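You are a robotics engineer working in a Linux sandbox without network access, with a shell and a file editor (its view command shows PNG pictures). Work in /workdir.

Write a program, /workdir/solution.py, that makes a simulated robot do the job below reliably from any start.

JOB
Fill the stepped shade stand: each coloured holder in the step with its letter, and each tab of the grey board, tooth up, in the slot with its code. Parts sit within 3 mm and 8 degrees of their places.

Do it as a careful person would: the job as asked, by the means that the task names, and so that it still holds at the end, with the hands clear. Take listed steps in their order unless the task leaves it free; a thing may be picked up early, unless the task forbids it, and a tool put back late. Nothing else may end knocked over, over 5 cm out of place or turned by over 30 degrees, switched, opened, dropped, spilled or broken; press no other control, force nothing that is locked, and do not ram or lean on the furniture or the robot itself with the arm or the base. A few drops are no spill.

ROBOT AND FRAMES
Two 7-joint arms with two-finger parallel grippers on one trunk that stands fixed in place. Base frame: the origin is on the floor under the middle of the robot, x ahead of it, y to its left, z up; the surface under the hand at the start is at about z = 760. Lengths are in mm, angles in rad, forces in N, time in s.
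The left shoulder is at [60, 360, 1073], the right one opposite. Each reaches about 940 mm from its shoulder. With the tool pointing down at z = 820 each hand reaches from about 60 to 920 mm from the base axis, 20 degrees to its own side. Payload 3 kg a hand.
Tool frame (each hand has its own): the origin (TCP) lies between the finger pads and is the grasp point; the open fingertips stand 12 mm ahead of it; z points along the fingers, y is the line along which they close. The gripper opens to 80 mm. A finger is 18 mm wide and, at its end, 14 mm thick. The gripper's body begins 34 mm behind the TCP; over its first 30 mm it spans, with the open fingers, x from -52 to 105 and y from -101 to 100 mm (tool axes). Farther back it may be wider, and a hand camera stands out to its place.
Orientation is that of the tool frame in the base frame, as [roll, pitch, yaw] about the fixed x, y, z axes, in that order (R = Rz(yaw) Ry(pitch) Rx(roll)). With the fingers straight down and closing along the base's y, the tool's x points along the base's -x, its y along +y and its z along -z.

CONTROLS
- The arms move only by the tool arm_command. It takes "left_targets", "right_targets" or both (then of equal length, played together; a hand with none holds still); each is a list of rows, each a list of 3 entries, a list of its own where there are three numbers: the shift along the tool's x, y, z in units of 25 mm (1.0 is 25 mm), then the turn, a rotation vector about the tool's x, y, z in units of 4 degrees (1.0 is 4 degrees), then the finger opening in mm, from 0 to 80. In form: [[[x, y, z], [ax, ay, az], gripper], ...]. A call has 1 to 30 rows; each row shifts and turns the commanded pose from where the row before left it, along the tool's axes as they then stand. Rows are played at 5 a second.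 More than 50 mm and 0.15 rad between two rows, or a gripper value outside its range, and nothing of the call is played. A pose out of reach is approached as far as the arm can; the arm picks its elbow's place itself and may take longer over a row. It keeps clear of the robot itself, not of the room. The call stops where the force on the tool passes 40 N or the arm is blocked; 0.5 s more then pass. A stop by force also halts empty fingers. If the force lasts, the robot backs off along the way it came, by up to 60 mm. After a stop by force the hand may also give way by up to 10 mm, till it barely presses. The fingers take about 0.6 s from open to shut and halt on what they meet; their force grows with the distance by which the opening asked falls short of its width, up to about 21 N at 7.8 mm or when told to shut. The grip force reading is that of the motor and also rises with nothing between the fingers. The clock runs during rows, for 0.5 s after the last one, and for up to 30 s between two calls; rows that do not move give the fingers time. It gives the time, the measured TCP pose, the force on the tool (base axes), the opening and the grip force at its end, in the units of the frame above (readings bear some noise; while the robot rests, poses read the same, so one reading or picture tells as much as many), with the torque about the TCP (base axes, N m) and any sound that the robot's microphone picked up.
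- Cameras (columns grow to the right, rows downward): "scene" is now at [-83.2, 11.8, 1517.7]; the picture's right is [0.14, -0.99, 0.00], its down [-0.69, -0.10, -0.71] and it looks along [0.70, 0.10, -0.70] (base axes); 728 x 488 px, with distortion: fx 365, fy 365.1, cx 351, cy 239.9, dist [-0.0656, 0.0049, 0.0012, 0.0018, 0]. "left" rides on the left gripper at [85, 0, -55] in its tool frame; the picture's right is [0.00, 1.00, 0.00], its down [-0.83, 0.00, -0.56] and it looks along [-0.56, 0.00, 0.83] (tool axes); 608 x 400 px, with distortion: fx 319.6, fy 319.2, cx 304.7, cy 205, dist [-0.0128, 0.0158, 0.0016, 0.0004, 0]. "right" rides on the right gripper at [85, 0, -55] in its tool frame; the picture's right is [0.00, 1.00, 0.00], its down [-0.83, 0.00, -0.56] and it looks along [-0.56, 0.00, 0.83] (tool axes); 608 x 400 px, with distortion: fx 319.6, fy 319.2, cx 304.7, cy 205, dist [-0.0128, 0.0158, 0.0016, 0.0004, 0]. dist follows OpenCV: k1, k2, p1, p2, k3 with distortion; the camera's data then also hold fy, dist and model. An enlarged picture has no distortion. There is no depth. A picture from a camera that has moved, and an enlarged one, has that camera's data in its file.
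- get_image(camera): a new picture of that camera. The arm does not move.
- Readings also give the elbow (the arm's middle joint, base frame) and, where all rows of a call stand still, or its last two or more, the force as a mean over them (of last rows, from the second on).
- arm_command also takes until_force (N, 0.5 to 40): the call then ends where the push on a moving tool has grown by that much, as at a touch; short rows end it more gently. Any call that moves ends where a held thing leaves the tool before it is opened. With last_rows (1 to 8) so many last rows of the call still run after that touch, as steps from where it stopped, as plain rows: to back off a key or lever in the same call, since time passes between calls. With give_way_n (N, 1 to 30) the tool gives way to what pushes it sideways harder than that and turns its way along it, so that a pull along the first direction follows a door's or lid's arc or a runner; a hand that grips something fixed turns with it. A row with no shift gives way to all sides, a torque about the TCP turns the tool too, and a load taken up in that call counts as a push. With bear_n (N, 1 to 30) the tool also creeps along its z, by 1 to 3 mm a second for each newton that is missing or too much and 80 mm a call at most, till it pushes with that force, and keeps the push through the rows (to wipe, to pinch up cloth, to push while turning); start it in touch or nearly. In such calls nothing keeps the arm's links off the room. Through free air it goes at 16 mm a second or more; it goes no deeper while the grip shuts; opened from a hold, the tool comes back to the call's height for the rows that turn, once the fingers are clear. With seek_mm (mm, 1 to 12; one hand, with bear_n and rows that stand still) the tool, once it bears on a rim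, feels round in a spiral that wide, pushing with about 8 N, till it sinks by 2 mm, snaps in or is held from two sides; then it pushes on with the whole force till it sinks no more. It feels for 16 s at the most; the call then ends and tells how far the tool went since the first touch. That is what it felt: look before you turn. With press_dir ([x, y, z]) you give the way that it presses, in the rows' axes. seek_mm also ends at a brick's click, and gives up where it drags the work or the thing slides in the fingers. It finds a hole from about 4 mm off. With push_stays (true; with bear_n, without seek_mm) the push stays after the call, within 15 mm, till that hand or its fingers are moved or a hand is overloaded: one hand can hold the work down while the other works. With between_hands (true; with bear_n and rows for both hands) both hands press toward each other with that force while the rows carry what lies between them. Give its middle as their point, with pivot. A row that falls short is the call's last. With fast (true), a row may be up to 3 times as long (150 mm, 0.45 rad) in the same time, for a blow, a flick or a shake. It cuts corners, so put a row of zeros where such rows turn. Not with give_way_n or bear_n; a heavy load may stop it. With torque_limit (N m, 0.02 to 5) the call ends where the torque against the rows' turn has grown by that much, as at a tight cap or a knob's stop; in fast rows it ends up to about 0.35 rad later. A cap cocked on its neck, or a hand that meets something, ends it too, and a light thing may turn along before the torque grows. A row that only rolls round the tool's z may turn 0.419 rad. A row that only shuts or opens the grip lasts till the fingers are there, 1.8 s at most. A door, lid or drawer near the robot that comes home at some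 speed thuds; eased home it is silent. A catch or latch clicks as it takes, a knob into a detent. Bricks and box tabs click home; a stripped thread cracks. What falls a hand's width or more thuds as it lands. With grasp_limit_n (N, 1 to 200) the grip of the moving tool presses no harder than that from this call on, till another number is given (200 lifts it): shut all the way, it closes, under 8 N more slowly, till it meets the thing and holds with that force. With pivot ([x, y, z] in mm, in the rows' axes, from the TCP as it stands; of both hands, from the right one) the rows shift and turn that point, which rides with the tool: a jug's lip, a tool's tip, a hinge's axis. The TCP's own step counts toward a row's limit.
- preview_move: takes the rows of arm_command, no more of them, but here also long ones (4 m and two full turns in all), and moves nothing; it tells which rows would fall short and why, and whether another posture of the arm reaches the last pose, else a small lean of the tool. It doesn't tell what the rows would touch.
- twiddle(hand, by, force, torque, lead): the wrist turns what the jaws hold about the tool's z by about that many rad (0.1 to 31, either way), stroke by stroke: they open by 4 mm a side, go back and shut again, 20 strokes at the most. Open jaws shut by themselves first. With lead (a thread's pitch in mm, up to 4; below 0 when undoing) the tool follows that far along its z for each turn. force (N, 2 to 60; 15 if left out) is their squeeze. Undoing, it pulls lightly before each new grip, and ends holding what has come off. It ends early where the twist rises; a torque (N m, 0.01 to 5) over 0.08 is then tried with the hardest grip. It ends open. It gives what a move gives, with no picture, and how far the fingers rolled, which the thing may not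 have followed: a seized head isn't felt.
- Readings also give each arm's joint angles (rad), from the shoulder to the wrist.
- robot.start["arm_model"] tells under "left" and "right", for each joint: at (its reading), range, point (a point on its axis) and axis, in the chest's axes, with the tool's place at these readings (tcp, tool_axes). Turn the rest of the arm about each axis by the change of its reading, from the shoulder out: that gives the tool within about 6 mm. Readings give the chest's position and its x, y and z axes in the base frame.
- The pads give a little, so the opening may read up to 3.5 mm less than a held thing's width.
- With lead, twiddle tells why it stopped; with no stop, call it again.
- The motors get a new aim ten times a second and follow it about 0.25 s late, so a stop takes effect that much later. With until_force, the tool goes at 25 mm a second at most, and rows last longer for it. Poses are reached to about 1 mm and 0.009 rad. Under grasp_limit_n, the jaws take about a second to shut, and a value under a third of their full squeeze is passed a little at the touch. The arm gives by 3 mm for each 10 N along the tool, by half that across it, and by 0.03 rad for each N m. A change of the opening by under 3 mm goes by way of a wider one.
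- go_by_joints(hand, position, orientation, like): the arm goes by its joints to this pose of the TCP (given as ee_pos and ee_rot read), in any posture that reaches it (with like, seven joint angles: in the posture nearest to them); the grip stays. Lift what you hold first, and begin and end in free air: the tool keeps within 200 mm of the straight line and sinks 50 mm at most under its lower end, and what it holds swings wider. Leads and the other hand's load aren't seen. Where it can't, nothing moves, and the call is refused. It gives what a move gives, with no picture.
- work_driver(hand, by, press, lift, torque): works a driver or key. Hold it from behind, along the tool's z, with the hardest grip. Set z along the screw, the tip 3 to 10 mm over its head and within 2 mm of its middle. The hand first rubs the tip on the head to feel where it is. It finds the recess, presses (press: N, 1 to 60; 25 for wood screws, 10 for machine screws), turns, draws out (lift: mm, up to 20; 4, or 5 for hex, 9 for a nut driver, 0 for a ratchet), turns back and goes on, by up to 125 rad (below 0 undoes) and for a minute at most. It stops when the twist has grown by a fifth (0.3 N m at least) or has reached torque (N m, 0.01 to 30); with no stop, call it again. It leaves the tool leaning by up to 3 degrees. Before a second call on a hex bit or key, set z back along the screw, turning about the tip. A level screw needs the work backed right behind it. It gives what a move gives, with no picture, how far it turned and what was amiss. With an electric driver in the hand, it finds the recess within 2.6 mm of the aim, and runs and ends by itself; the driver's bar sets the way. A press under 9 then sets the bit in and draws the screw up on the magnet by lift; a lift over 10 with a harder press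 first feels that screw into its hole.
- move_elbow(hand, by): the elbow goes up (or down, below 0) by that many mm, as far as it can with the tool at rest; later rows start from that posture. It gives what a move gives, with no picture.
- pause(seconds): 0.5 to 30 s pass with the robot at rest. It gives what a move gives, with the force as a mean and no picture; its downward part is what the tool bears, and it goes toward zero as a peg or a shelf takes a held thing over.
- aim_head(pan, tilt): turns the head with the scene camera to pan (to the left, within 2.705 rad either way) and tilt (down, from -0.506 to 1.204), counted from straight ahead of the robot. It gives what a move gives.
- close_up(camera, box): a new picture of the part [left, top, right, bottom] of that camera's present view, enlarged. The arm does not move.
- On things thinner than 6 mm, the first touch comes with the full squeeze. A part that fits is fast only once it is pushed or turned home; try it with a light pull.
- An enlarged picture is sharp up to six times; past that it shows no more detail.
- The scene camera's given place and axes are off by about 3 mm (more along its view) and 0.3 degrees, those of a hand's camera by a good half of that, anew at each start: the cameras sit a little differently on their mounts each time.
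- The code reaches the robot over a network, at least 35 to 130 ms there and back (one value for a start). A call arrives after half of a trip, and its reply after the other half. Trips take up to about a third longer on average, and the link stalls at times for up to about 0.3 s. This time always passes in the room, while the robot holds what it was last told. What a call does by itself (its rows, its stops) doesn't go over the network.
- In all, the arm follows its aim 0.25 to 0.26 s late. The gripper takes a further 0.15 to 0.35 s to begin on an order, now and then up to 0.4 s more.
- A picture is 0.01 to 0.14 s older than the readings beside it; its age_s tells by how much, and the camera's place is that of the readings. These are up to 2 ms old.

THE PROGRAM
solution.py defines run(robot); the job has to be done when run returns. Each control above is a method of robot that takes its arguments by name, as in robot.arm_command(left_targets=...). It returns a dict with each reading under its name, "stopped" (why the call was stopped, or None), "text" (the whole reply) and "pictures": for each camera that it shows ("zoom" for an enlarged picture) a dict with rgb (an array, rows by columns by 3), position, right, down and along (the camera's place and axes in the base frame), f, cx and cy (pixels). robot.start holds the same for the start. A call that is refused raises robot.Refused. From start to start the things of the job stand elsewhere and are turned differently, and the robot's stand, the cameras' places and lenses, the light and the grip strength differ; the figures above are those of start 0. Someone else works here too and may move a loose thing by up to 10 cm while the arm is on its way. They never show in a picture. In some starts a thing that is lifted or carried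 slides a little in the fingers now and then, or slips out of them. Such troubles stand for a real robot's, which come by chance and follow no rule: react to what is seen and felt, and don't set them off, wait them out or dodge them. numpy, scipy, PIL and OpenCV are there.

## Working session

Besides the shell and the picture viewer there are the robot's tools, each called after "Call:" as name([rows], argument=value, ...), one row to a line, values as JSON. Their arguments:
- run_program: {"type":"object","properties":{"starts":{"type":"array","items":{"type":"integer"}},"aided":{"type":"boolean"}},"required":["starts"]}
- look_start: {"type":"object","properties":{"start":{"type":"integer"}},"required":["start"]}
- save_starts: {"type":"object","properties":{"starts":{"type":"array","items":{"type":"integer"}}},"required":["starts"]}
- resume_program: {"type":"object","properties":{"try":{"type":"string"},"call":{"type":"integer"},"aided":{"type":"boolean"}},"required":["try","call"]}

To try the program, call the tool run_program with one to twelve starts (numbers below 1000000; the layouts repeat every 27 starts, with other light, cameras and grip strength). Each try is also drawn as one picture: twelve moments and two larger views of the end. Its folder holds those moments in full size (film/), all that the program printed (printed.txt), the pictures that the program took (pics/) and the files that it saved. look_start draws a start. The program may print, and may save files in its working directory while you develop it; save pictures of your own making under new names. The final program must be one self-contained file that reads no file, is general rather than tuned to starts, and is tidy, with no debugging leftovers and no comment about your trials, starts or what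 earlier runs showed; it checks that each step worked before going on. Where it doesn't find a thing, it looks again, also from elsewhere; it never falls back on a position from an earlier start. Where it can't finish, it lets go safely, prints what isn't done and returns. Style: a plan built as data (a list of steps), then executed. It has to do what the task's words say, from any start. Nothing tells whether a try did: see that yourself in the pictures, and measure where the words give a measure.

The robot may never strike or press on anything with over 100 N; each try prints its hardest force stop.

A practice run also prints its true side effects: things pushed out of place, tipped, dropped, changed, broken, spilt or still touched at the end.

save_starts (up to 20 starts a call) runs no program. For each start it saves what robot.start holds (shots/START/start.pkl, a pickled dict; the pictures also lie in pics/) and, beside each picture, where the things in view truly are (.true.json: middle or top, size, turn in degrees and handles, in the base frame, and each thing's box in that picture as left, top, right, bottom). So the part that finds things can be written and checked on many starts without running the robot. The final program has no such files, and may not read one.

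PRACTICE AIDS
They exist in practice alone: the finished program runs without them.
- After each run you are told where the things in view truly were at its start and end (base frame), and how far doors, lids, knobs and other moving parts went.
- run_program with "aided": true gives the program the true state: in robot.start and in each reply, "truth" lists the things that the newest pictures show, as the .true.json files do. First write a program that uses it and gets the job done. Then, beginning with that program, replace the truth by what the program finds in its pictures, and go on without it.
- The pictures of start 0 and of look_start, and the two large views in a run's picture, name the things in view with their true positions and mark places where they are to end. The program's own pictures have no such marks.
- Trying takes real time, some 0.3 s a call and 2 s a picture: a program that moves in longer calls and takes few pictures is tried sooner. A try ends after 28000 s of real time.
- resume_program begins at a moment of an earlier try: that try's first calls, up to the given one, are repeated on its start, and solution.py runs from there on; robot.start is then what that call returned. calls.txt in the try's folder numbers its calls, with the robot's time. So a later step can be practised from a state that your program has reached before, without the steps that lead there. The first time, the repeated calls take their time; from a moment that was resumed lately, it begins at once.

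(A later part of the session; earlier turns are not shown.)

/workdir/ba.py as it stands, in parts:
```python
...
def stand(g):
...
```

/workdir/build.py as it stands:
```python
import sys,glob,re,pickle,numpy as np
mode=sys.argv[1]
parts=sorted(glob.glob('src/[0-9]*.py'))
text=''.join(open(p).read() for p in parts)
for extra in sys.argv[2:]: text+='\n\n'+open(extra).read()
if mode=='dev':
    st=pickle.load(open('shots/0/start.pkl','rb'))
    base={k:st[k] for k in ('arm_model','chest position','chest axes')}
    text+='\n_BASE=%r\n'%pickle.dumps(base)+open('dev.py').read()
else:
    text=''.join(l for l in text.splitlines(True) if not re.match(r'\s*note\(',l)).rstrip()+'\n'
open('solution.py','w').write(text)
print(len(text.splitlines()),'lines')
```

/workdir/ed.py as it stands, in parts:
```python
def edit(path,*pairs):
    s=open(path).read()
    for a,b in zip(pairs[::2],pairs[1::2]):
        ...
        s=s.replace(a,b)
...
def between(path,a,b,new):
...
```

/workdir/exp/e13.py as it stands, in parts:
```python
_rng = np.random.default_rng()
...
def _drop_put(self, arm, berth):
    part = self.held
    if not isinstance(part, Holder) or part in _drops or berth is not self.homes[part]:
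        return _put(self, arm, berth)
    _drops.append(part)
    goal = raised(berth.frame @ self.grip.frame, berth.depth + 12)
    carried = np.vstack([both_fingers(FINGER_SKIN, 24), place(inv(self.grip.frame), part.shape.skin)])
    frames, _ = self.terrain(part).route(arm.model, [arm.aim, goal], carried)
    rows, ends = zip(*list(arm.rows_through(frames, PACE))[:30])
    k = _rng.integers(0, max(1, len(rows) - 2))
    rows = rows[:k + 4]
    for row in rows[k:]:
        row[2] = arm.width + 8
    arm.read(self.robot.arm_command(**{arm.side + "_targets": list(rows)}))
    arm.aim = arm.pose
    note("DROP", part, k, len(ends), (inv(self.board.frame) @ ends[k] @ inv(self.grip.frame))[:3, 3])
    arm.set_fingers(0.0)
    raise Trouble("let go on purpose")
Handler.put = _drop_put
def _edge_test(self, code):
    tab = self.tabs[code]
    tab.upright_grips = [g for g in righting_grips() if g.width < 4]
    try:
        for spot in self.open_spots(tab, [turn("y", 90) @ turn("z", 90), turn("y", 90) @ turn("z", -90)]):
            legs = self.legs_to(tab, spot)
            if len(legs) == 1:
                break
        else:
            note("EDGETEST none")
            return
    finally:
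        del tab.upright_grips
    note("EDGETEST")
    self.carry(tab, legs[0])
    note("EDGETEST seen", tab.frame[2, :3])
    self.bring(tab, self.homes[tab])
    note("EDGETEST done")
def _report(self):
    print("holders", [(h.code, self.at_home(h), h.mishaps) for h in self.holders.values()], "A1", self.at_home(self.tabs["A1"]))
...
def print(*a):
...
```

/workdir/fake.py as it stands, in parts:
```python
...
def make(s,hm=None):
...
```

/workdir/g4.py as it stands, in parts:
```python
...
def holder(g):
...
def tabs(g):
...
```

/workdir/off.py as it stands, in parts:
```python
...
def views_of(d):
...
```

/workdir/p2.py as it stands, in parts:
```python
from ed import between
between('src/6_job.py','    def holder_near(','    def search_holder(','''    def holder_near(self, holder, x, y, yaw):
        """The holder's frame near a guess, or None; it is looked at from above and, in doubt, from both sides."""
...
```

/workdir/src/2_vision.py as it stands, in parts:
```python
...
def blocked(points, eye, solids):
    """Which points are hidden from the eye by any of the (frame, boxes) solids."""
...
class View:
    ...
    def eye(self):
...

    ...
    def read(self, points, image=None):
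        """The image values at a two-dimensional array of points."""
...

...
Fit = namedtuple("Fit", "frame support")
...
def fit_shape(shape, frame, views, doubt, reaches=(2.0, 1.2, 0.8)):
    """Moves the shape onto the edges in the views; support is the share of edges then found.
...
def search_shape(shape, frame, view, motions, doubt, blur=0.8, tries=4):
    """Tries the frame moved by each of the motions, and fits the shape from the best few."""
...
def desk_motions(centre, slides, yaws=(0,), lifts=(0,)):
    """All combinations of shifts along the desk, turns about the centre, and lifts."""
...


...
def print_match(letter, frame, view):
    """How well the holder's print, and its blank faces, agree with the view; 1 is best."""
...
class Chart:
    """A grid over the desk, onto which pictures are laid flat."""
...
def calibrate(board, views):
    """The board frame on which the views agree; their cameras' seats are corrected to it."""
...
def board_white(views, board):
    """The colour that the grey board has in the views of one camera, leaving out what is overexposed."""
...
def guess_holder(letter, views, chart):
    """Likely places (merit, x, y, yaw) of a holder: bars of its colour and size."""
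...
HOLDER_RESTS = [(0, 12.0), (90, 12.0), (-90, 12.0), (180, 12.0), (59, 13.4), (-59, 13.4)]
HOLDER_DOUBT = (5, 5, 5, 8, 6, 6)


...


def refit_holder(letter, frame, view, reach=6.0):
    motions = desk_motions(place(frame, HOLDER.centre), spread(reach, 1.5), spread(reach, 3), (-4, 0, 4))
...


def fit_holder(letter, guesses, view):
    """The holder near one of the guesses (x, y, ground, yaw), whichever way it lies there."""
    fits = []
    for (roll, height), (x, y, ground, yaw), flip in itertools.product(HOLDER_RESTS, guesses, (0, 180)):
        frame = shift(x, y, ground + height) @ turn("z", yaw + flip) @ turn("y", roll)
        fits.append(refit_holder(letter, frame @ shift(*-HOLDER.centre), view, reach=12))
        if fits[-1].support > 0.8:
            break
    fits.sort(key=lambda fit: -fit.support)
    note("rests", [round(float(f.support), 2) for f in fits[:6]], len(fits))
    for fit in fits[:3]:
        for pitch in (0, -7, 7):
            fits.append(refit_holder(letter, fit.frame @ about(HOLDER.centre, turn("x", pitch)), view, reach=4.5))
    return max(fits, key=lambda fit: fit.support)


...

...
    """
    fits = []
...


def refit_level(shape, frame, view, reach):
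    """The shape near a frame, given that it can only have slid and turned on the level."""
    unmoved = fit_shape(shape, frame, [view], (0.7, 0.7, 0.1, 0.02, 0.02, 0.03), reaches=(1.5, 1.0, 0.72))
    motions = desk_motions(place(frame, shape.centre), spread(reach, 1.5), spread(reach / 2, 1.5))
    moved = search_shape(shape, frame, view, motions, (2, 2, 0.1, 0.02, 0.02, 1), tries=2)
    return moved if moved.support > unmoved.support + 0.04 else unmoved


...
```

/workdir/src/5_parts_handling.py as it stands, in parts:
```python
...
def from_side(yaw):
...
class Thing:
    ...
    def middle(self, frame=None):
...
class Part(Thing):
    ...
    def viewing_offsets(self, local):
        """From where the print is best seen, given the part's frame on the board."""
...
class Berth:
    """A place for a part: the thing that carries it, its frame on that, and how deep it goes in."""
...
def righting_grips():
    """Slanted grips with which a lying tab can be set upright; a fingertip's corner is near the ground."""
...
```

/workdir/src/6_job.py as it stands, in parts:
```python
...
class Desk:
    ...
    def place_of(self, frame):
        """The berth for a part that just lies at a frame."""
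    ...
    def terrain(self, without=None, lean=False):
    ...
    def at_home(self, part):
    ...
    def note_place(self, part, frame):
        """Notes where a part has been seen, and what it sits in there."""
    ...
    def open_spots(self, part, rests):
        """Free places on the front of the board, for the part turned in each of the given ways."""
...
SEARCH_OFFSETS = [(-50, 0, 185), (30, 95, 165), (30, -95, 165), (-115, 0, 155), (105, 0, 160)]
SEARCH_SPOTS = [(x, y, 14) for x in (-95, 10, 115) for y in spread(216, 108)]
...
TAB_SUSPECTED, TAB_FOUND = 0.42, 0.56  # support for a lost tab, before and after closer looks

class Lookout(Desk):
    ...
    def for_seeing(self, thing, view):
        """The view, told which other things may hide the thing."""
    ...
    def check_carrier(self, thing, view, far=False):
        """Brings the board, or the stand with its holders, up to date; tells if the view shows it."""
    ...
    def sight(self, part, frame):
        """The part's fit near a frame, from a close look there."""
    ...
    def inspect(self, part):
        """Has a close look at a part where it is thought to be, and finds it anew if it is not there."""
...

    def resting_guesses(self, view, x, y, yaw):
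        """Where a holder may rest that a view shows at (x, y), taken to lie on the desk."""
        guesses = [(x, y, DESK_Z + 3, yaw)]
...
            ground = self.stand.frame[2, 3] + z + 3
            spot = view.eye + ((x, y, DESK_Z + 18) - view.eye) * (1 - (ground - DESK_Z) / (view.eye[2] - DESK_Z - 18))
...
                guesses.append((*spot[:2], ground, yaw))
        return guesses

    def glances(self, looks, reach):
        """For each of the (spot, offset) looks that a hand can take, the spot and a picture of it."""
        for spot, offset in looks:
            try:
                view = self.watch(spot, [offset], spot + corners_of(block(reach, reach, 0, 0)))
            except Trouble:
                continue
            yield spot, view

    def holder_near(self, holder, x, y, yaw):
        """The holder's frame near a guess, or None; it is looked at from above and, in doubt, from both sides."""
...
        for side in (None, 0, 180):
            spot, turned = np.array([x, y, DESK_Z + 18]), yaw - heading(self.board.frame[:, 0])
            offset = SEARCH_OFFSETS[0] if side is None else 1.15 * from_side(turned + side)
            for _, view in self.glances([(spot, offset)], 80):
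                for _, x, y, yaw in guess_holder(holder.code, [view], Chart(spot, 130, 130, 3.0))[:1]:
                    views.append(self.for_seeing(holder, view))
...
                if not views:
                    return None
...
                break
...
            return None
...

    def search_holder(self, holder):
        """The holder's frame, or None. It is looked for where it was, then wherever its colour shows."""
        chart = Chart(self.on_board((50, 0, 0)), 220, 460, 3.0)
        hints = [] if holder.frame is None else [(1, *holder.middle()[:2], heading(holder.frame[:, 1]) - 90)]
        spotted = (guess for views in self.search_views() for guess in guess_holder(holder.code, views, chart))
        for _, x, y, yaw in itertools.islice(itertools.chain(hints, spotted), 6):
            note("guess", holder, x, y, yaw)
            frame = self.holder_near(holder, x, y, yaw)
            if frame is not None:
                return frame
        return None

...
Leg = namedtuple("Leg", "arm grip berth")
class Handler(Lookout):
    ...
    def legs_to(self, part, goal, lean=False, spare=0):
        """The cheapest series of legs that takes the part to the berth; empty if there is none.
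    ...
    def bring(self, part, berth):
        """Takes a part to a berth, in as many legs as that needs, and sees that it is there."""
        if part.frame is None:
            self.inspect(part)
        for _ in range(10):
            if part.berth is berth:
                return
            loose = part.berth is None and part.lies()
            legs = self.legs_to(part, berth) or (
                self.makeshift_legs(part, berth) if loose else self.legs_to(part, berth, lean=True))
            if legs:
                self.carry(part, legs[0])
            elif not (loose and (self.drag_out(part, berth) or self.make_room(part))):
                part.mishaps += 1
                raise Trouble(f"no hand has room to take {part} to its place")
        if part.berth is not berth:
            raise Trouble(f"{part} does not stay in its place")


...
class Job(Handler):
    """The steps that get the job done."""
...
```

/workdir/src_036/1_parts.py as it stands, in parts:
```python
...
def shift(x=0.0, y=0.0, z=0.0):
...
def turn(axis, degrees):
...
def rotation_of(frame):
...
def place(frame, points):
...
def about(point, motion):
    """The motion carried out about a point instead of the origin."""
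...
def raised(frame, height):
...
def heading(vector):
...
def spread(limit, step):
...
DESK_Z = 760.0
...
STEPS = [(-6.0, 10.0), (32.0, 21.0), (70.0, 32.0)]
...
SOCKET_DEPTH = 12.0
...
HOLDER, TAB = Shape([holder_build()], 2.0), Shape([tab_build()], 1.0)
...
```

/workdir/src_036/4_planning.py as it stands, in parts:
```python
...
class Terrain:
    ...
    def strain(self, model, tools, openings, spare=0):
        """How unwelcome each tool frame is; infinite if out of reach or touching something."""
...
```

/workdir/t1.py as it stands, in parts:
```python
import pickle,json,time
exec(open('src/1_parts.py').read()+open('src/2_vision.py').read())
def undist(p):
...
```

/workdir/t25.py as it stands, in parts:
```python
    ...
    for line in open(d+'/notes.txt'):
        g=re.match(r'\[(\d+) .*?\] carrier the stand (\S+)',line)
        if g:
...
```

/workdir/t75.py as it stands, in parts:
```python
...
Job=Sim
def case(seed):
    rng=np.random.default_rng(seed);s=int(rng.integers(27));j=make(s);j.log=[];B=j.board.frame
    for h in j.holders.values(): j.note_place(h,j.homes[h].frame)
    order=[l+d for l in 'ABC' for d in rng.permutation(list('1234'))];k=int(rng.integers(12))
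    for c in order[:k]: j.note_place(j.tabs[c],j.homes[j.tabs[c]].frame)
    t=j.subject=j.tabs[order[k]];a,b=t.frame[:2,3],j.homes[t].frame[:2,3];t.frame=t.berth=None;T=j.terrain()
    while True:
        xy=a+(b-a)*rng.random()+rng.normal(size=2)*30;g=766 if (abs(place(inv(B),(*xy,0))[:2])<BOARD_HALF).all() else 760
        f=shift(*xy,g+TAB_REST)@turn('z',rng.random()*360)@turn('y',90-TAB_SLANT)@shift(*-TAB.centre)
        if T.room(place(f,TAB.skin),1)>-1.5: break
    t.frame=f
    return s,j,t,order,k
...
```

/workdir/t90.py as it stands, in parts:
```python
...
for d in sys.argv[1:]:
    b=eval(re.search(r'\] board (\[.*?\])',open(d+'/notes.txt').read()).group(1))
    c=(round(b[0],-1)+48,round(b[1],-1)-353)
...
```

View /workdir/v/a.png

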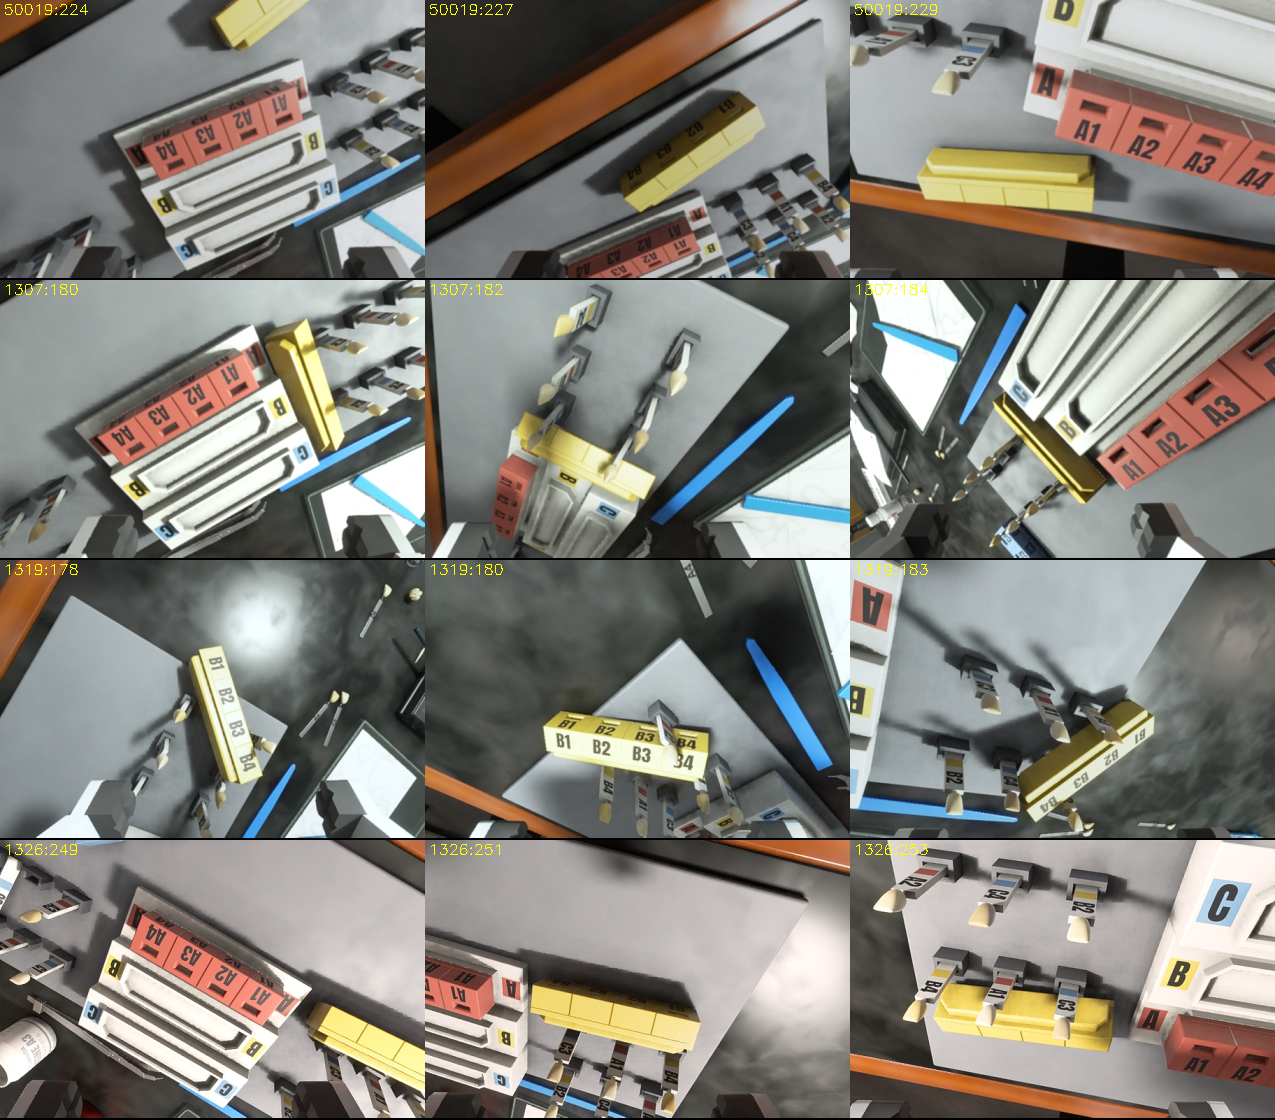

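```bash
cd /workdir; cat > p3.py <<'E'
from ed import between,edit
between('src/2_vision.py','def refit_holder(','def refit_level(','''def holder_fit(letter, edges, views):
    """A holder's fit that counts its edges and its print alike; a place that is mostly hidden loses."""
    skin = place(edges.frame, HOLDER.skin[::7])
    hidden = np.mean([blocked(skin, view.eye, view.solids).mean() for view in views])
    match = np.mean([print_match(letter, edges.frame, view) for view in views])
    return Fit(edges.frame, (edges.support + match) / 2 - max(0.0, hidden - 0.5))


def refit_holder(letter, frame, view, reach=6.0):
    motions = desk_motions(place(frame, HOLDER.centre), spread(reach, 1.5), spread(reach, 3), (-4, 0, 4))
    return holder_fit(letter, search_shape(HOLDER, frame, view, motions, HOLDER_DOUBT, blur=1.0, tries=2), [view])


def fit_holder(letter, guesses, view):
    """The holder near one of the guesses (x, y, ground, yaw), whichever way it lies there."""
    fits = []
    for (roll, height), (x, y, ground, yaw), flip in itertools.product(HOLDER_RESTS, guesses, (0, 180)):
        frame = shift(x, y, ground + height) @ turn("z", yaw + flip) @ turn("y", roll)
        fits.append(refit_holder(letter, frame @ shift(*-HOLDER.centre), view, reach=12))
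        if fits[-1].support > 0.8:
            break
    fits.sort(key=lambda fit: -fit.support)
    note("rests", [round(float(f.support), 2) for f in fits[:6]], len(fits))
    for fit in fits[:3]:
        for pitch in (0, -7, 7):
            fits.append(refit_holder(letter, fit.frame @ about(HOLDER.centre, turn("x", pitch)), view, reach=4.5))
    return max(fits, key=lambda fit: fit.support)


def agreed_holder(letter, frames, views):
    """The holder as all the views together show it, near one of the frames and turned any way.

    The print tells the way; the support is that of the edges alone, as the print may be out of sight.
    """
    fits = []
    for frame, flip, roll in itertools.product(frames, (0, 180), range(0, 360, 90)):
        turned = frame @ about(HOLDER.centre, turn("z", flip) @ turn("y", roll))
        fits.append(fit_shape(HOLDER, turned, views, 2 * np.array(HOLDER_DOUBT), (7.0, 4.5, 3.0, 2.0, 1.2, 0.8)))
    return max(fits, key=lambda fit: holder_fit(letter, fit, views).support)


''')
between('src/6_job.py','    def resting_guesses(','    def glances(','''    def resting_guesses(self, view, x, y, yaw):
        """Where a holder may rest that a view shows at (x, y), taken to lie on the desk."""
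        guesses = [(x, y, DESK_Z + 3, yaw)]
        sockets = np.array([socket.frame[:2, 3] for socket in self.sockets])
        for z, props, reach in [(SOCKET_DEPTH - 3, sockets, 30)] + [(z, self.stand.middle()[:2], 85) for _, z in STEPS]:
            ground = self.stand.frame[2, 3] + z + 3
            spot = view.eye + ((x, y, DESK_Z + 18) - view.eye) * (1 - (ground - DESK_Z) / (view.eye[2] - DESK_Z - 18))
            if norm(spot[:2] - props, axis=-1).min() < reach:
                guesses.append((*spot[:2], ground, yaw))
        return guesses

''')
between('src/6_job.py','    def holder_near(','    def search_holder(','''    def holder_near(self, holder, x, y, yaw):
        """The holder's frame near a guess, or None; it is looked at from above and, in doubt, from both sides."""
        fits, views = [], []
        for side in (None, 0, 180):
            spot, turned = np.array([x, y, DESK_Z + 18]), yaw - heading(self.board.frame[:, 0])
            offset = SEARCH_OFFSETS[0] if side is None else 1.15 * from_side(turned + side)
            for _, view in self.glances([(spot, offset)], 80):
                for _, x, y, yaw in guess_holder(holder.code, [view], Chart(spot, 130, 130, 3.0))[:1]:
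                    views.append(self.for_seeing(holder, view))
                    guesses = self.resting_guesses(view, x, y, yaw)
                    fits.append(fit_holder(holder.code, guesses, views[-1]))
                    note("search", holder, fits[-1].support, holder.middle(fits[-1].frame), np.degrees(rotation_of(fits[-1].frame)))
                if not views:
                    return None
            if fits and fits[0].support > HOLDER_SURE:
                break
        if not fits:
            return None
        best, holder.sighting = max(zip(fits, views), key=lambda pair: pair[0].support)
        if len(views) > 1:
            agreed = agreed_holder(holder.code, [fit.frame for fit in fits], views)
            note("agreed", holder, agreed.support, holder_fit(holder.code, agreed, views).support, holder.middle(agreed.frame), np.degrees(rotation_of(agreed.frame)))
            best = agreed if agreed.support > holder.least_support else best
        return best.frame if best.support > holder.least_support else None

''')
edit('src/6_job.py','''TAB_SUSPECTED, TAB_FOUND =''','''HOLDER_SURE = 0.75  # support for a holder that needs no second look
TAB_SUSPECTED, TAB_FOUND =''')
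E
python3 p3.py; cat > t100.py <<'E'
exec(open('off.py').read())
import re
def note(*a):
    if a[0] in('search','agreed'): print('     ',*[np.round(x,2).tolist() if isinstance(x,(np.ndarray,float,np.floating)) else x for x in a],flush=True)
for d in sys.argv[1:]:
    st,lens,V=views_of(d);N=[(int(l[1:l.index(' ')]),l[l.index(']')+2:].strip()) for l in open(d+'/notes.txt')]
    class R: start=st;Refused=KeyError
    j=Job(R());cb,line=next((c,l) for c,l in N if l.startswith('board ['));B=shift(*eval(line[6:line.index(']')+1]))
    cal=[V['all'][c] for c in sorted(V['all']) if c<=cb][-8:]
    B=j.board.frame=j.stand.frame=calibrate(B,cal)
    for k in('left','right'): lens[k].white=board_white([v for v in cal if v.lens is lens[k]],B)
    for l,(x,z) in zip('ABC',STEPS): j.homes[j.holders[l]]=Berth(j.stand,shift(x,0,z),6.)
    for s,t in zip(j.sockets,j.tabs.values()): t.frame,t.berth=s.frame,s
    dropped=False
    for i,(c,l) in enumerate(N):
        if l.startswith('DROP'):
            dropped=True;v=V['all'][min(k for k in V['all'] if k>c)];j.check_carrier(j.stand,v,far=True);j.check_carrier(j.board,v,far=True)
        if l.startswith('entered') and 'inspect holder' in ' '.join(x for _,x in N[i:i+5]) and any(x.startswith('carrier the stand') for _,x in N[i:i+4]):
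            h=j.holders[next(x for _,x in N[i:] if x.startswith('inspect holder'))[15]];j.note_place(h,j.homes[h].frame)
        if l.startswith('guess holder'):
            h=j.holders[l[13]];x,y,yaw=map(float,l.split()[3:6]);cs=[]
            for c2,l2 in N[i+1:]:
                if l2.startswith('search'): cs.append((c2,l2))
                elif not l2.startswith(('watch','rests','detour')): break
            if len(cs)<2: continue
            print(d[5:],c,l,[x.split()[3] for _,x in cs]);it=iter(cs)
            def gl(looks,reach):
                for c2,_ in itertools.islice(it,1): yield looks[0][0],V['all'][c2]
            j.glances=gl;t0=time.time();f=j.holder_near(h,x,y,yaw)
            print('   =>',None if f is None else (h.middle(f),f[2,:3]),round(time.time()-t0),flush=True)
E
export OMP_NUM_THREADS=1 OPENBLAS_NUM_THREADS=1; (timeout 420 python3 t100.py runs/042_start50019 runs/042_start1307 runs/042_start1319 > f1.txt 2>&1 &) ; timeout 300 python3 t100.py runs/042_start1326 runs/042_start1312 > f2.txt 2>&1; cat f1.txt f2.txt | cut -c1-130
```

```text
042_start50019 117 guess holder A 734.23 60.74 0.01 ['0.72', '0.63', '0.63']
      search holder A 0.54 [701.99, 71.63, 776.65] [1.81, -89.7, 0.43]
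      search holder A 0.63 [694.01, 71.56, 775.27] [0.53, -58.84, 1.05]
      search holder A 0.63 [702.2, 71.57, 777.92] [1.76, -90.7, 0.78]
      agreed holder A 0.72 0.56 [701.5, 71.52, 778.69] [0.93, -90.52, 0.85]
   => (array([701.5 ,  71.52, 778.69]), array([ 1.  ,  0.  , -0.01])) 44
042_start50019 132 guess holder A 727.99 115.19 -176.76 ['0.65', '0.61', '0.5']
      search holder A 0.65 [694.16, 72.28, 776.81] [-6.15, -91.81, -6.71]
      search holder A 0.61 [694.34, 73.11, 777.9] [-6.11, -90.42, -6.51]
      search holder A 0.51 [693.11, 74.13, 781.09] [-12.21, -175.94, 0.35]
      agreed holder A 0.74 0.52 [693.93, 73.04, 778.26] [-6.52, -90.04, -6.42]
   => (array([693.93,  73.04, 778.26]), array([ 1., -0., -0.])) 43
042_start50019 150 guess holder A 694.08 73.65 -8.16 ['0.61', '0.67', '0.53']
      search holder A 0.56 [697.25, 75.38, 770.5] [-6.62, -94.98, -6.37]
      search holder A 0.67 [694.0, 73.65, 778.4] [-8.36, -89.99, -6.44]
      search holder A 0.49 [693.49, 73.33, 777.68] [-6.42, -88.4, -5.5]
      agreed holder A 0.8 0.54 [694.04, 73.18, 778.09] [-6.47, -89.63, -6.58]
   => (array([694.04,  73.18, 778.09]), array([1., 0., 0.])) 39
042_start50019 222 guess holder B 762.02 74.04 -8.01 ['0.68', '0.4', '0.54']
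      search holder B 0.7 [673.86, 156.32, 778.88] [9.91, -94.81, 3.27]
      search holder B 0.61 [673.68, 154.76, 777.95] [6.32, -90.44, 6.11]
      search holder B 0.72 [672.83, 154.67, 778.0] [5.62, -87.89, 6.32]
      agreed holder B 0.7 0.6 [673.32, 154.81, 778.32] [5.66, -88.81, 6.26]
   => (array([673.32, 154.81, 778.32]), array([ 1.  , -0.01,  0.02])) 22
042_start1307 178 guess holder B 736.61 81.7 -20.41 ['0.7', '0.33', '0.53']
      search holder B 0.36 [726.75, 147.48, 779.36] [43.37, 42.88, -82.19]
      search holder B 0.33 [727.23, 140.06, 785.51] [-46.83, -43.41, -82.22]
      search holder B 0.5 [723.85, 137.59, 783.28] [-40.9, 43.64, 87.63]
      agreed holder B 0.67 0.36 [726.88, 147.65, 778.73] [43.28, 43.19, -82.2]
   => (array([726.88, 147.65, 778.73]), array([-0.82,  0.  ,  0.57])) 53
042_start1307 199 guess holder C 734.22 158.42 40.29 ['0.36', '0.5', '0.33']
      search holder C 0.35 [726.68, 211.48, 787.59] [-47.23, 48.57, 80.7]
      search holder C 0.17 [704.23, 221.69, 800.25] [-40.6, -49.07, -70.16]
      search holder C 0.34 [730.43, 212.53, 786.42] [-46.49, 48.51, 81.52]
      agreed holder C 0.6 0.27 [731.31, 212.89, 785.21] [-46.83, 48.45, 81.27]
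   => None 36
042_start1307 208 guess holder C 740.15 224.76 90 ['0.64', '0.51', '0.41']
      search holder C 0.77 [725.28, 221.9, 785.62] [-70.66, 71.1, 68.33]
   => (array([725.28, 221.9 , 785.62]), array([-1.  ,  0.  , -0.04])) 8
042_start1319 148 guess holder B 778.27 161.12 33.87 ['0.47', '0.22', '0.3']
      search holder B 0.46 [781.25, 253.62, 772.98] [-47.23, 83.62, 28.56]
      search holder B 0.51 [774.82, 245.49, 791.89] [-22.9, 51.51, 30.73]
      search holder B 0.49 [776.91, 248.5, 779.82] [-47.17, 85.15, 27.9]
042_start1326 116 guess holder A 643.13 -70.1 -154.15 ['0.59', '0.84']
      search holder A 0.65 [598.96, -34.85, 776.93] [-40.22, 52.37, 58.45]
      search holder A 0.87 [596.38, -39.39, 786.03] [-34.59, 44.56, 54.78]
      agreed holder A 0.87 0.85 [597.0, -39.29, 786.27] [-36.85, 42.52, 55.87]
   => (array([597.  , -39.29, 786.27]), array([-0.79, -0.15,  0.59])) 23
042_start1326 139 guess holder A 596.45 -40.47 64.81 ['0.62', '0.89']
      search holder A 0.62 [605.18, -43.77, 772.56] [-49.62, 65.18, 47.0]
      search holder A 0.9 [598.3, -40.85, 787.3] [-42.51, 50.54, 52.69]
      agreed holder A 0.82 0.86 [598.01, -41.38, 786.66] [-41.22, 51.03, 52.42]
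   => (array([598.01, -41.38, 786.66]), array([-0.88, -0.15,  0.45])) 20
042_start1326 159 guess holder A 598.04 -42.32 63.41 ['0.66', '0.89']
      search holder A 0.66 [598.23, -40.99, 773.48] [-49.23, 66.03, 47.44]
      search holder A 0.89 [599.13, -42.57, 787.3] [-43.6, 52.12, 51.81]
      agreed holder A 0.82 0.85 [599.03, -42.55, 787.18] [-42.18, 52.57, 51.6]
   => (array([599.03, -42.55, 787.18]), array([-0.89, -0.15,  0.43])) 21
042_start1326 247 guess holder B 673.08 9.8 -0.01 ['0.66', '0.53', '0.38']
      search holder B 0.48 [611.74, 115.73, 794.87] [-4.63, 96.86, 1.84]
      search holder B 0.57 [628.62, 137.53, 773.09] [-90.17, -2.66, -149.18]
      search holder B 0.36 [621.88, 140.39, 780.54] [-94.39, -7.34, -148.12]
      agreed holder B 0.69 0.42 [620.93, 140.4, 779.59] [-101.11, -3.78, -144.47]
   => (array([620.93, 140.4 , 779.59]), array([ 0.94, -0.  ,  0.34])) 30
042_start1326 267 guess holder C 709.73 9.09 0.22 ['0.7', '0.51', '0.7']
      search holder C 0.66 [675.48, -5.61, 803.71] [-0.48, -89.91, 1.95]
      search holder C 0.51 [663.55, -1.2, 795.43] [-1.79, -86.12, -1.74]
      search holder C 0.69 [675.61, -5.34, 804.03] [0.14, -90.71, 2.34]
      agreed holder C 0.87 0.62 [675.48, -5.36, 803.98] [-1.21, -90.09, 2.29]
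   => (array([675.48,  -5.36, 803.98]), array([ 1.  , -0.04, -0.  ])) 55
042_start1312 116 guess holder A 701.86 -2.15 -69.89 ['0.74', '0.8']
      search holder A 0.74 [693.33, -29.43, 776.76] [2.49, 1.26, -87.78]
      search holder A 0.58 [693.69, -37.94, 773.3] [-1.07, -0.71, -88.81]
      agreed holder A 0.83 0.76 [692.66, -28.72, 778.38] [2.07, 1.75, -88.01]
   => (array([692.66, -28.72, 778.38]), array([-0.04,  0.  ,  1.  ])) 17
042_start1312 180 guess holder C 794.44 -25.96 40.94 ['0.46', '0.58', '0.54']
      search holder C 0.48 [739.64, -90.8, 778.88] [-71.7, 163.54, -8.96]
      search holder C 0.58 [741.65, -92.8, 778.2] [-72.59, 162.82, 0.72]
      search holder C 0.54 [742.7, -92.71, 778.17] [72.12, -164.08, 1.12]
      agreed holder C 0.83 0.46 [741.81, -92.88, 779.11] [72.42, -163.56, 0.68]
   => (array([741.81, -92.88, 779.11]), array([ 0.02,  0.  , -1.  ])) 35
042_start1312 191 guess holder C 747.92 -91.26 48 ['0.52', '0.55', '0.57']
      search holder C 0.52 [741.91, -92.63, 777.71] [71.9, -164.89, 3.45]
      search holder C 0.55 [742.38, -92.87, 778.48] [-71.78, 163.39, 1.75]
      search holder C 0.57 [741.89, -92.96, 777.67] [71.74, -164.76, 1.37]
      agreed holder C 0.77 0.46 [741.92, -93.15, 778.1] [-72.58, 164.34, 0.04]
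   => (array([741.92, -93.15, 778.1 ]), array([-0.01, -0.  , -1.  ])) 37
042_start1312 199 guess holder C 843.92 217.74 174 ['0.42', '0.39', '0.38']
      search holder C 0.39 [873.06, 225.23, 780.62] [88.26, -11.26, 155.75]
      search holder C 0.37 [859.85, 237.76, 776.58] [-88.43, -2.97, 152.71]
      search holder C 0.53 [950.18, 230.41, 777.35] [-96.1, -136.8, 6.97]
      agreed holder C 0.27 0.36 [950.56, 231.72, 774.27] [97.66, -57.72, 73.57]
   => None 29
042_start1312 208 guess holder C 933.92 238.74 120 ['0.44', '0.38', '0.4']
      search holder C 0.35 [858.14, 224.87, 785.09] [-116.5, -10.55, 123.11]
      search holder C 0.31 [949.28, 247.09, 767.15] [30.0, 47.0, -56.63]
```

```bash
cd /workdir; pkill -f t100.py; cat > p4.py <<'E'
from ed import between,edit
edit('src/2_vision.py','''    skin = place(edges.frame, HOLDER.skin[::7])
    hidden = np.mean([blocked(skin, view.eye, view.solids).mean() for view in views])
''','''    hidden = np.mean([blocked(place(edges.frame, HOLDER_BODY), view.eye, view.solids) for view in views])
''','''HOLDER_DOUBT = (5, 5, 5, 8, 6, 6)
''','''HOLDER_DOUBT = (5, 5, 5, 8, 6, 6)
HOLDER_BODY = skin(HOLDER.boxes[0], 8.0)
''')
edit('src/6_job.py','''        if part.frame is None:
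            self.inspect(part)
        for _ in range(10):''','''        if part.frame is None or (part.mishaps and part.berth is None):
            self.inspect(part)
        for _ in range(10):''')
edit('exp/e13.py','''def _edge_test(self, code):
    tab = self.tabs[code]
    tab.upright_grips = [g for g in righting_grips() if g.width < 4]
    try:
        for spot in self.open_spots(tab, [turn("y", 90) @ turn("z", 90), turn("y", 90) @ turn("z", -90)]):
            legs = self.legs_to(tab, spot)
            if len(legs) == 1:
                break
        else:
            note("EDGETEST none")
            return
    finally:
        del tab.upright_grips
''','''def _edge_way(self):
    for tab in self.tabs.values():
        if not self.at_home(self.holders[tab.code[0]]): continue
        T = self.terrain(tab)
        spots = self.open_spots(tab, [turn("y", 90) @ turn("z", 90), turn("y", 90) @ turn("z", -90)])
        spots = [spots[k] for k in _rng.permutation(len(spots))]
        for g in [g for g in righting_grips() if g.width < 4]:
            for arm in self.arms:
                if T.strain(arm.model, (tab.frame @ g.frame)[None], [g.taking])[0] < 3:
                    s = T.strain(arm.model, np.array([raised(p.frame, 1) @ g.frame for p in spots]), [g.leaving] * len(spots))
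                    if s.min() < 4:
                        return tab, [Leg(arm, g, spots[s.argmin()])]
    return None, None
def _edge_test(self, code):
    tab, legs = _edge_way(self)
    if tab is None:
        note("EDGETEST none")
        return
''','''    note("EDGETEST done")''','''    note("EDGETEST done")
    print("edge test done", tab)''',
'''or part in _drops or''','''or part in _drops or part.code != "B" or''')
E
python3 p4.py; cat > t101.py <<'E'
exec(open('t75.py').read().split("def case")[0])
s=open('exp/e13.py').read();exec(s[s.index('def _edge_way'):s.index('def _edge_test')])
for lay in (15,11,3):
    j=make(lay);j.log=[]
    for h in j.holders.values(): j.note_place(h,j.homes[h].frame)
    t,legs=_edge_way(j);print(lay,t)
    if t:
        t.frame,t.berth=legs[0].berth.frame,None;j.subject=t;print(t.frame[:3],t.viewing_offsets(j.place_of(t.frame).local))
        j.bring(t,j.homes[t]);print(j.log)
E
timeout 100 python3 t101.py 2>&1 | tail -30; python3 build.py dev exp/e13.py
```

```text
Traceback (most recent call last):
  File "/workdir/t101.py", line 6, in <module>
    t,legs=_edge_way(j);print(lay,t)
           ~~~~~~~~~^^^
  File "<string>", line 6, in _edge_way
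NameError: name '_rng' is not defined
2528 lines
```

```bash
cd /workdir; sed -i '1a _rng=np.random.default_rng(0)' t101.py; timeout 100 python3 t101.py 2>&1 | tail -30
```

```text
15 tab A2
[[ -0.    0.   -1.  716.5]
 [ -1.   -0.    0.  -75. ]
 [ -0.    1.    0.  770.8]] [array([  0., 110., 125.]), array([  -0., -110.,  125.])]
['l-60@11', 'l']
11 tab A2
[[ -0.    0.   -1.  666.5]
 [ -1.   -0.    0.  -75. ]
 [ -0.    1.    0.  770.8]] [array([  0., 110., 125.]), array([  -0., -110.,  125.])]
['l-60@11', 'l']
3 tab B4
[[  -0.     0.    -1.   616.5]
 [  -1.    -0.     0.  -125. ]
 [  -0.     1.     0.   770.8]] [array([  0., 110., 125.]), array([  -0., -110.,  125.])]
['l-60@11', 'l']
```

Call:
run_program(starts=[50019,1307,1326,50022])

```text
start 50019: the program ran to its end; ended at 480 s after 256 calls; force stops 0; side effects: none; picture: runs/043_start50019/film.png
truly, at the start (base frame, mm): sample tab middle [748.0, 202.0, 794.0], turned -90.0 degrees; sample tab middle [800.0, 236.0, 794.0], turned -90.0 degrees; sample tab middle [748.0, -48.0, 794.0], turned -90.0 degrees; sample tab middle [800.0, -82.0, 794.0], turned -90.0 degrees; tab holder middle [636.0, 104.0, 777.0], turned -119.0 degrees; sample tab middle [748.0, -116.0, 794.0], turned -90.0 degrees; sample tab middle [800.0, 168.0, 794.0], turned -90.0 degrees; sample tab middle [800.0, -116.0, 794.0], turned -90.0 degrees; sample tab middle [748.0, 236.0, 794.0], turned -90.0 degrees; tab holder middle [712.0, 276.0, 777.0], turned -83.0 degrees; sample tab middle [800.0, -48.0, 794.0], turned -90.0 degrees; sample tab middle [748.0, -82.0, 794.0], turned -90.0 degrees; sample tab middle [748.0, 168.0, 794.0], turned -90.0 degrees; sample tab middle [800.0, 202.0, 794.0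], turned -90.0 degrees; tab holder middle [812.0, 306.0, 772.0], turned 137.0 degrees; pink flask lid middle [788.0, -293.0, 975.0], turned -90.0 degrees
truly, at the end (base frame, mm): sample tab middle [750.0, 202.0, 794.0], turned -90.0 degrees; sample tab middle [740.0, 73.0, 814.0], turned -92.0 degrees; sample tab middle [748.0, -48.0, 794.0], turned -90.0 degrees; sample tab middle [800.0, -82.0, 794.0], turned -90.0 degrees; tab holder middle [734.0, 60.0, 788.0], turned -90.0 degrees; sample tab middle [748.0, -116.0, 794.0], turned -90.0 degrees; sample tab middle [800.0, 168.0, 794.0], turned -90.0 degrees; sample tab middle [800.0, -116.0, 794.0], turned -90.0 degrees; sample tab middle [750.0, 236.0, 794.0], turned -90.0 degrees; tab holder middle [772.0, 60.0, 799.0], turned -90.0 degrees; sample tab middle [800.0, -48.0, 794.0], turned -90.0 degrees; sample tab middle [748.0, -82.0, 794.0], turned -90.0 degrees; sample tab middle [748.0, 168.0, 794.0], turned -90.0 degrees; sample tab middle [800.0, 202.0, 794.0], turned -90.0 degrees; tab holder middle [810.0, 60.0, 810.0], turned -90.0 degrees; pink flask lid middle [788.0, -293.0, 975.0], turned -90.0 degrees
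truly, parts that move: lamp head turns from 0 (shut) to 35 (open) degrees: -0 at the start, -0 to -0 on the way, -0 at the end; lamp button slides from 0 (shut) to 3 (open) mm: -0 at the start, -0 to -0 on the way, -0 at the end; powder jar lid turns from 0 (shut) to 170 (open) degrees: 128 at the start, 128 to 128 on the way, 128 at the end
holder C: the left arm stopped: stopped in row 5 (left hand): the held thing left the tool; the commanded pose is now the measured one
edge test done tab A2
holders [('A', True, 0), ('B', True, 1), ('C', True, 1)] A1 False

start 1307: the program ran to its end; ended at 510 s after 257 calls; force stops 0; side effects: none; picture: runs/043_start1307/film.png
truly, at the start (base frame, mm): sample tab middle [698.0, 202.0, 794.0], turned -90.0 degrees; sample tab middle [750.0, 236.0, 794.0], turned -90.0 degrees; sample tab middle [698.0, -48.0, 794.0], turned -90.0 degrees; sample tab middle [750.0, -82.0, 794.0], turned -90.0 degrees; tab holder middle [724.0, -213.0, 772.0], turned -8.0 degrees; sample tab middle [698.0, -116.0, 794.0], turned -90.0 degrees; sample tab middle [750.0, 168.0, 794.0], turned -90.0 degrees; sample tab middle [750.0, -116.0, 794.0], turned -90.0 degrees; sample tab middle [698.0, 236.0, 794.0], turned -90.0 degrees; tab holder middle [768.0, 311.0, 772.0], turned 159.0 degrees; sample tab middle [750.0, -48.0, 794.0], turned -90.0 degrees; sample tab middle [698.0, -82.0, 794.0], turned -90.0 degrees; sample tab middle [698.0, 168.0, 794.0], turned -90.0 degrees; sample tab middle [750.0, 202.0, 794.0], turned -90.0 degrees; tab holder middle [653.0, 279.0, 772.0], turned 4.0 degrees; pink flask lid middle [738.0, -293.0, 975.0], turned -90.0 degrees
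truly, at the end (base frame, mm): sample tab middle [698.0, 202.0, 794.0], turned -90.0 degrees; sample tab middle [690.0, 72.0, 814.0], turned -90.0 degrees; sample tab middle [698.0, -48.0, 794.0], turned -90.0 degrees; sample tab middle [750.0, -82.0, 794.0], turned -90.0 degrees; tab holder middle [684.0, 60.0, 788.0], turned -90.0 degrees; sample tab middle [698.0, -116.0, 794.0], turned -90.0 degrees; sample tab middle [750.0, 168.0, 794.0], turned -90.0 degrees; sample tab middle [750.0, -116.0, 794.0], turned -90.0 degrees; sample tab middle [698.0, 236.0, 794.0], turned -90.0 degrees; tab holder middle [722.0, 60.0, 799.0], turned -90.0 degrees; sample tab middle [750.0, -48.0, 794.0], turned -90.0 degrees; sample tab middle [698.0, -82.0, 794.0], turned -90.0 degrees; sample tab middle [698.0, 168.0, 794.0], turned -90.0 degrees; sample tab middle [772.0, 178.0, 769.0], turned -161.0 degrees; tab holder middle [760.0, 60.0, 810.0], turned -90.0 degrees; pink flask lid middle [738.0, -293.0, 975.0], turned -90.0 degrees
truly, parts that move: lamp head turns from 0 (shut) to 35 (open) degrees: -0 at the start, -0 to -0 on the way, -0 at the end; lamp button slides from 0 (shut) to 3 (open) mm: -0 at the start, -0 to -0 on the way, -0 at the end; powder jar lid turns from 0 (shut) to 170 (open) degrees: 128 at the start, 128 to 128 on the way, 128 at the end
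edge test done tab A2
holders [('A', True, 0), ('B', True, 1), ('C', True, 0)] A1 False

start 1326: the program ran to its end; ended at 493 s after 269 calls; force stops 0; side effects: none; picture: runs/043_start1326/film.png
truly, at the start (base frame, mm): sample tab middle [648.0, 152.0, 794.0], turned -90.0 degrees; sample tab middle [700.0, 186.0, 794.0], turned -90.0 degrees; sample tab middle [648.0, -98.0, 794.0], turned -90.0 degrees; sample tab middle [700.0, -132.0, 794.0], turned -90.0 degrees; tab holder middle [569.0, -280.0, 772.0], turned 38.0 degrees; sample tab middle [648.0, -166.0, 794.0], turned -90.0 degrees; sample tab middle [700.0, 118.0, 794.0], turned -90.0 degrees; sample tab middle [700.0, -166.0, 794.0], turned -90.0 degrees; sample tab middle [648.0, 186.0, 794.0], turned -90.0 degrees; tab holder middle [556.0, 240.0, 776.0], turned -105.0 degrees; sample tab middle [700.0, -98.0, 794.0], turned -90.0 degrees; sample tab middle [648.0, -132.0, 794.0], turned -90.0 degrees; sample tab middle [648.0, 118.0, 794.0], turned -90.0 degrees; sample tab middle [700.0, 152.0, 794.0], turned -90.0 degrees; tab holder middle [560.0, -114.0, 778.0], turned -148.0 degrees; pink flask lid middle [688.0, -343.0, 975.0], turned -90.0 degrees
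truly, at the end (base frame, mm): sample tab middle [648.0, 152.0, 794.0], turned -90.0 degrees; sample tab middle [700.0, 186.0, 794.0], turned -90.0 degrees; sample tab middle [648.0, -98.0, 794.0], turned -90.0 degrees; sample tab middle [700.0, -132.0, 794.0], turned -90.0 degrees; tab holder middle [634.0, 10.0, 788.0], turned -90.0 degrees; sample tab middle [648.0, -166.0, 794.0], turned -90.0 degrees; sample tab middle [700.0, 118.0, 794.0], turned -90.0 degrees; sample tab middle [700.0, -166.0, 794.0], turned -90.0 degrees; sample tab middle [678.0, -28.0, 825.0], turned -90.0 degrees; tab holder middle [672.0, 10.0, 799.0], turned -90.0 degrees; sample tab middle [700.0, -98.0, 794.0], turned -90.0 degrees; sample tab middle [648.0, -132.0, 794.0], turned -90.0 degrees; sample tab middle [648.0, 118.0, 794.0], turned -90.0 degrees; sample tab middle [700.0, 152.0, 794.0], turned -90.0 degrees; tab holder middle [710.0, 10.0, 810.0], turned -90.0 degrees; pink flask lid middle [688.0, -343.0, 975.0], turned -90.0 degrees
truly, parts that move: lamp head turns from 0 (shut) to 35 (open) degrees: -0 at the start, -0 to -0 on the way, -0 at the end; lamp button slides from 0 (shut) to 3 (open) mm: -0 at the start, -0 to -0 on the way, -0 at the end; powder jar lid turns from 0 (shut) to 170 (open) degrees: 128 at the start, 128 to 128 on the way, 128 at the end
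holder A: holder A is not properly between the fingers
holder B: holder B is not properly between the fingers
edge test done tab B4
holders [('A', True, 1), ('B', True, 2), ('C', True, 0)] A1 False

start 50022: the program ran to its end; ended at 414 s after 223 calls; force stops 0; side effects: none; picture: runs/043_start50022/film.png
truly, at the start (base frame, mm): sample tab middle [698.0, 202.0, 794.0], turned -90.0 degrees; sample tab middle [750.0, 236.0, 794.0], turned -90.0 degrees; sample tab middle [698.0, -48.0, 794.0], turned -90.0 degrees; sample tab middle [750.0, -82.0, 794.0], turned -90.0 degrees; tab holder middle [607.0, 70.0, 778.0], turned -45.0 degrees; sample tab middle [698.0, -116.0, 794.0], turned -90.0 degrees; sample tab middle [750.0, 168.0, 794.0], turned -90.0 degrees; sample tab middle [750.0, -116.0, 794.0], turned -90.0 degrees; sample tab middle [698.0, 236.0, 794.0], turned -90.0 degrees; tab holder middle [594.0, 254.0, 778.0], turned -116.0 degrees; sample tab middle [750.0, -48.0, 794.0], turned -90.0 degrees; sample tab middle [698.0, -82.0, 794.0], turned -90.0 degrees; sample tab middle [698.0, 168.0, 794.0], turned -90.0 degrees; sample tab middle [750.0, 202.0, 794.0], turned -90.0 degrees; tab holder middle [847.0, -322.0, 772.0], turned -56.0 degrees; lamp head middle [773.0, 490.0, 1257.0], turned to -0.0 degrees (shut 0.0, open 35.0)
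truly, at the end (base frame, mm): sample tab middle [698.0, 202.0, 794.0], turned -90.0 degrees; sample tab middle [690.0, 72.0, 814.0], turned -90.0 degrees; sample tab middle [698.0, -48.0, 794.0], turned -90.0 degrees; sample tab middle [750.0, -82.0, 794.0], turned -90.0 degrees; tab holder middle [684.0, 60.0, 788.0], turned -90.0 degrees; sample tab middle [698.0, -116.0, 794.0], turned -90.0 degrees; sample tab middle [750.0, 168.0, 794.0], turned -90.0 degrees; sample tab middle [750.0, -116.0, 794.0], turned -90.0 degrees; sample tab middle [698.0, 236.0, 794.0], turned -90.0 degrees; tab holder middle [722.0, 60.0, 799.0], turned -90.0 degrees; sample tab middle [750.0, -48.0, 794.0], turned -90.0 degrees; sample tab middle [698.0, -82.0, 794.0], turned -90.0 degrees; sample tab middle [698.0, 168.0, 794.0], turned -90.0 degrees; sample tab middle [750.0, 202.0, 794.0], turned -90.0 degrees; tab holder middle [760.0, 60.0, 810.0], turned -90.0 degrees; pink flask lid middle [738.0, -293.0, 975.0], turned -90.0 degrees
truly, parts that move: lamp head turns from 0 (shut) to 35 (open) degrees: -0 at the start, -0 to -0 on the way, -0 at the end; powder jar lid turns from 0 (shut) to 170 (open) degrees: 128 at the start, 128 to 128 on the way, 128 at the end
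edge test done tab A2
holders [('A', True, 0), ('B', True, 1), ('C', True, 0)] A1 False
```

```bash
cd /workdir; python3 build.py final; cp -r src src_044; cp solution.py solution_044.py.bak; awk 'length>120' solution.py; grep -c "note(" solution.py; python3 -c "import ast;ast.parse(open('solution.py').read())"; python3 -m pyflakes solution.py 2>&1 | head -5; md5sum solution.py
```

```text
2397 lines
0
python3.13: No module named pyflakes
6a1a961ade9ad942e101df3fe4a2ec31  solution.py
```

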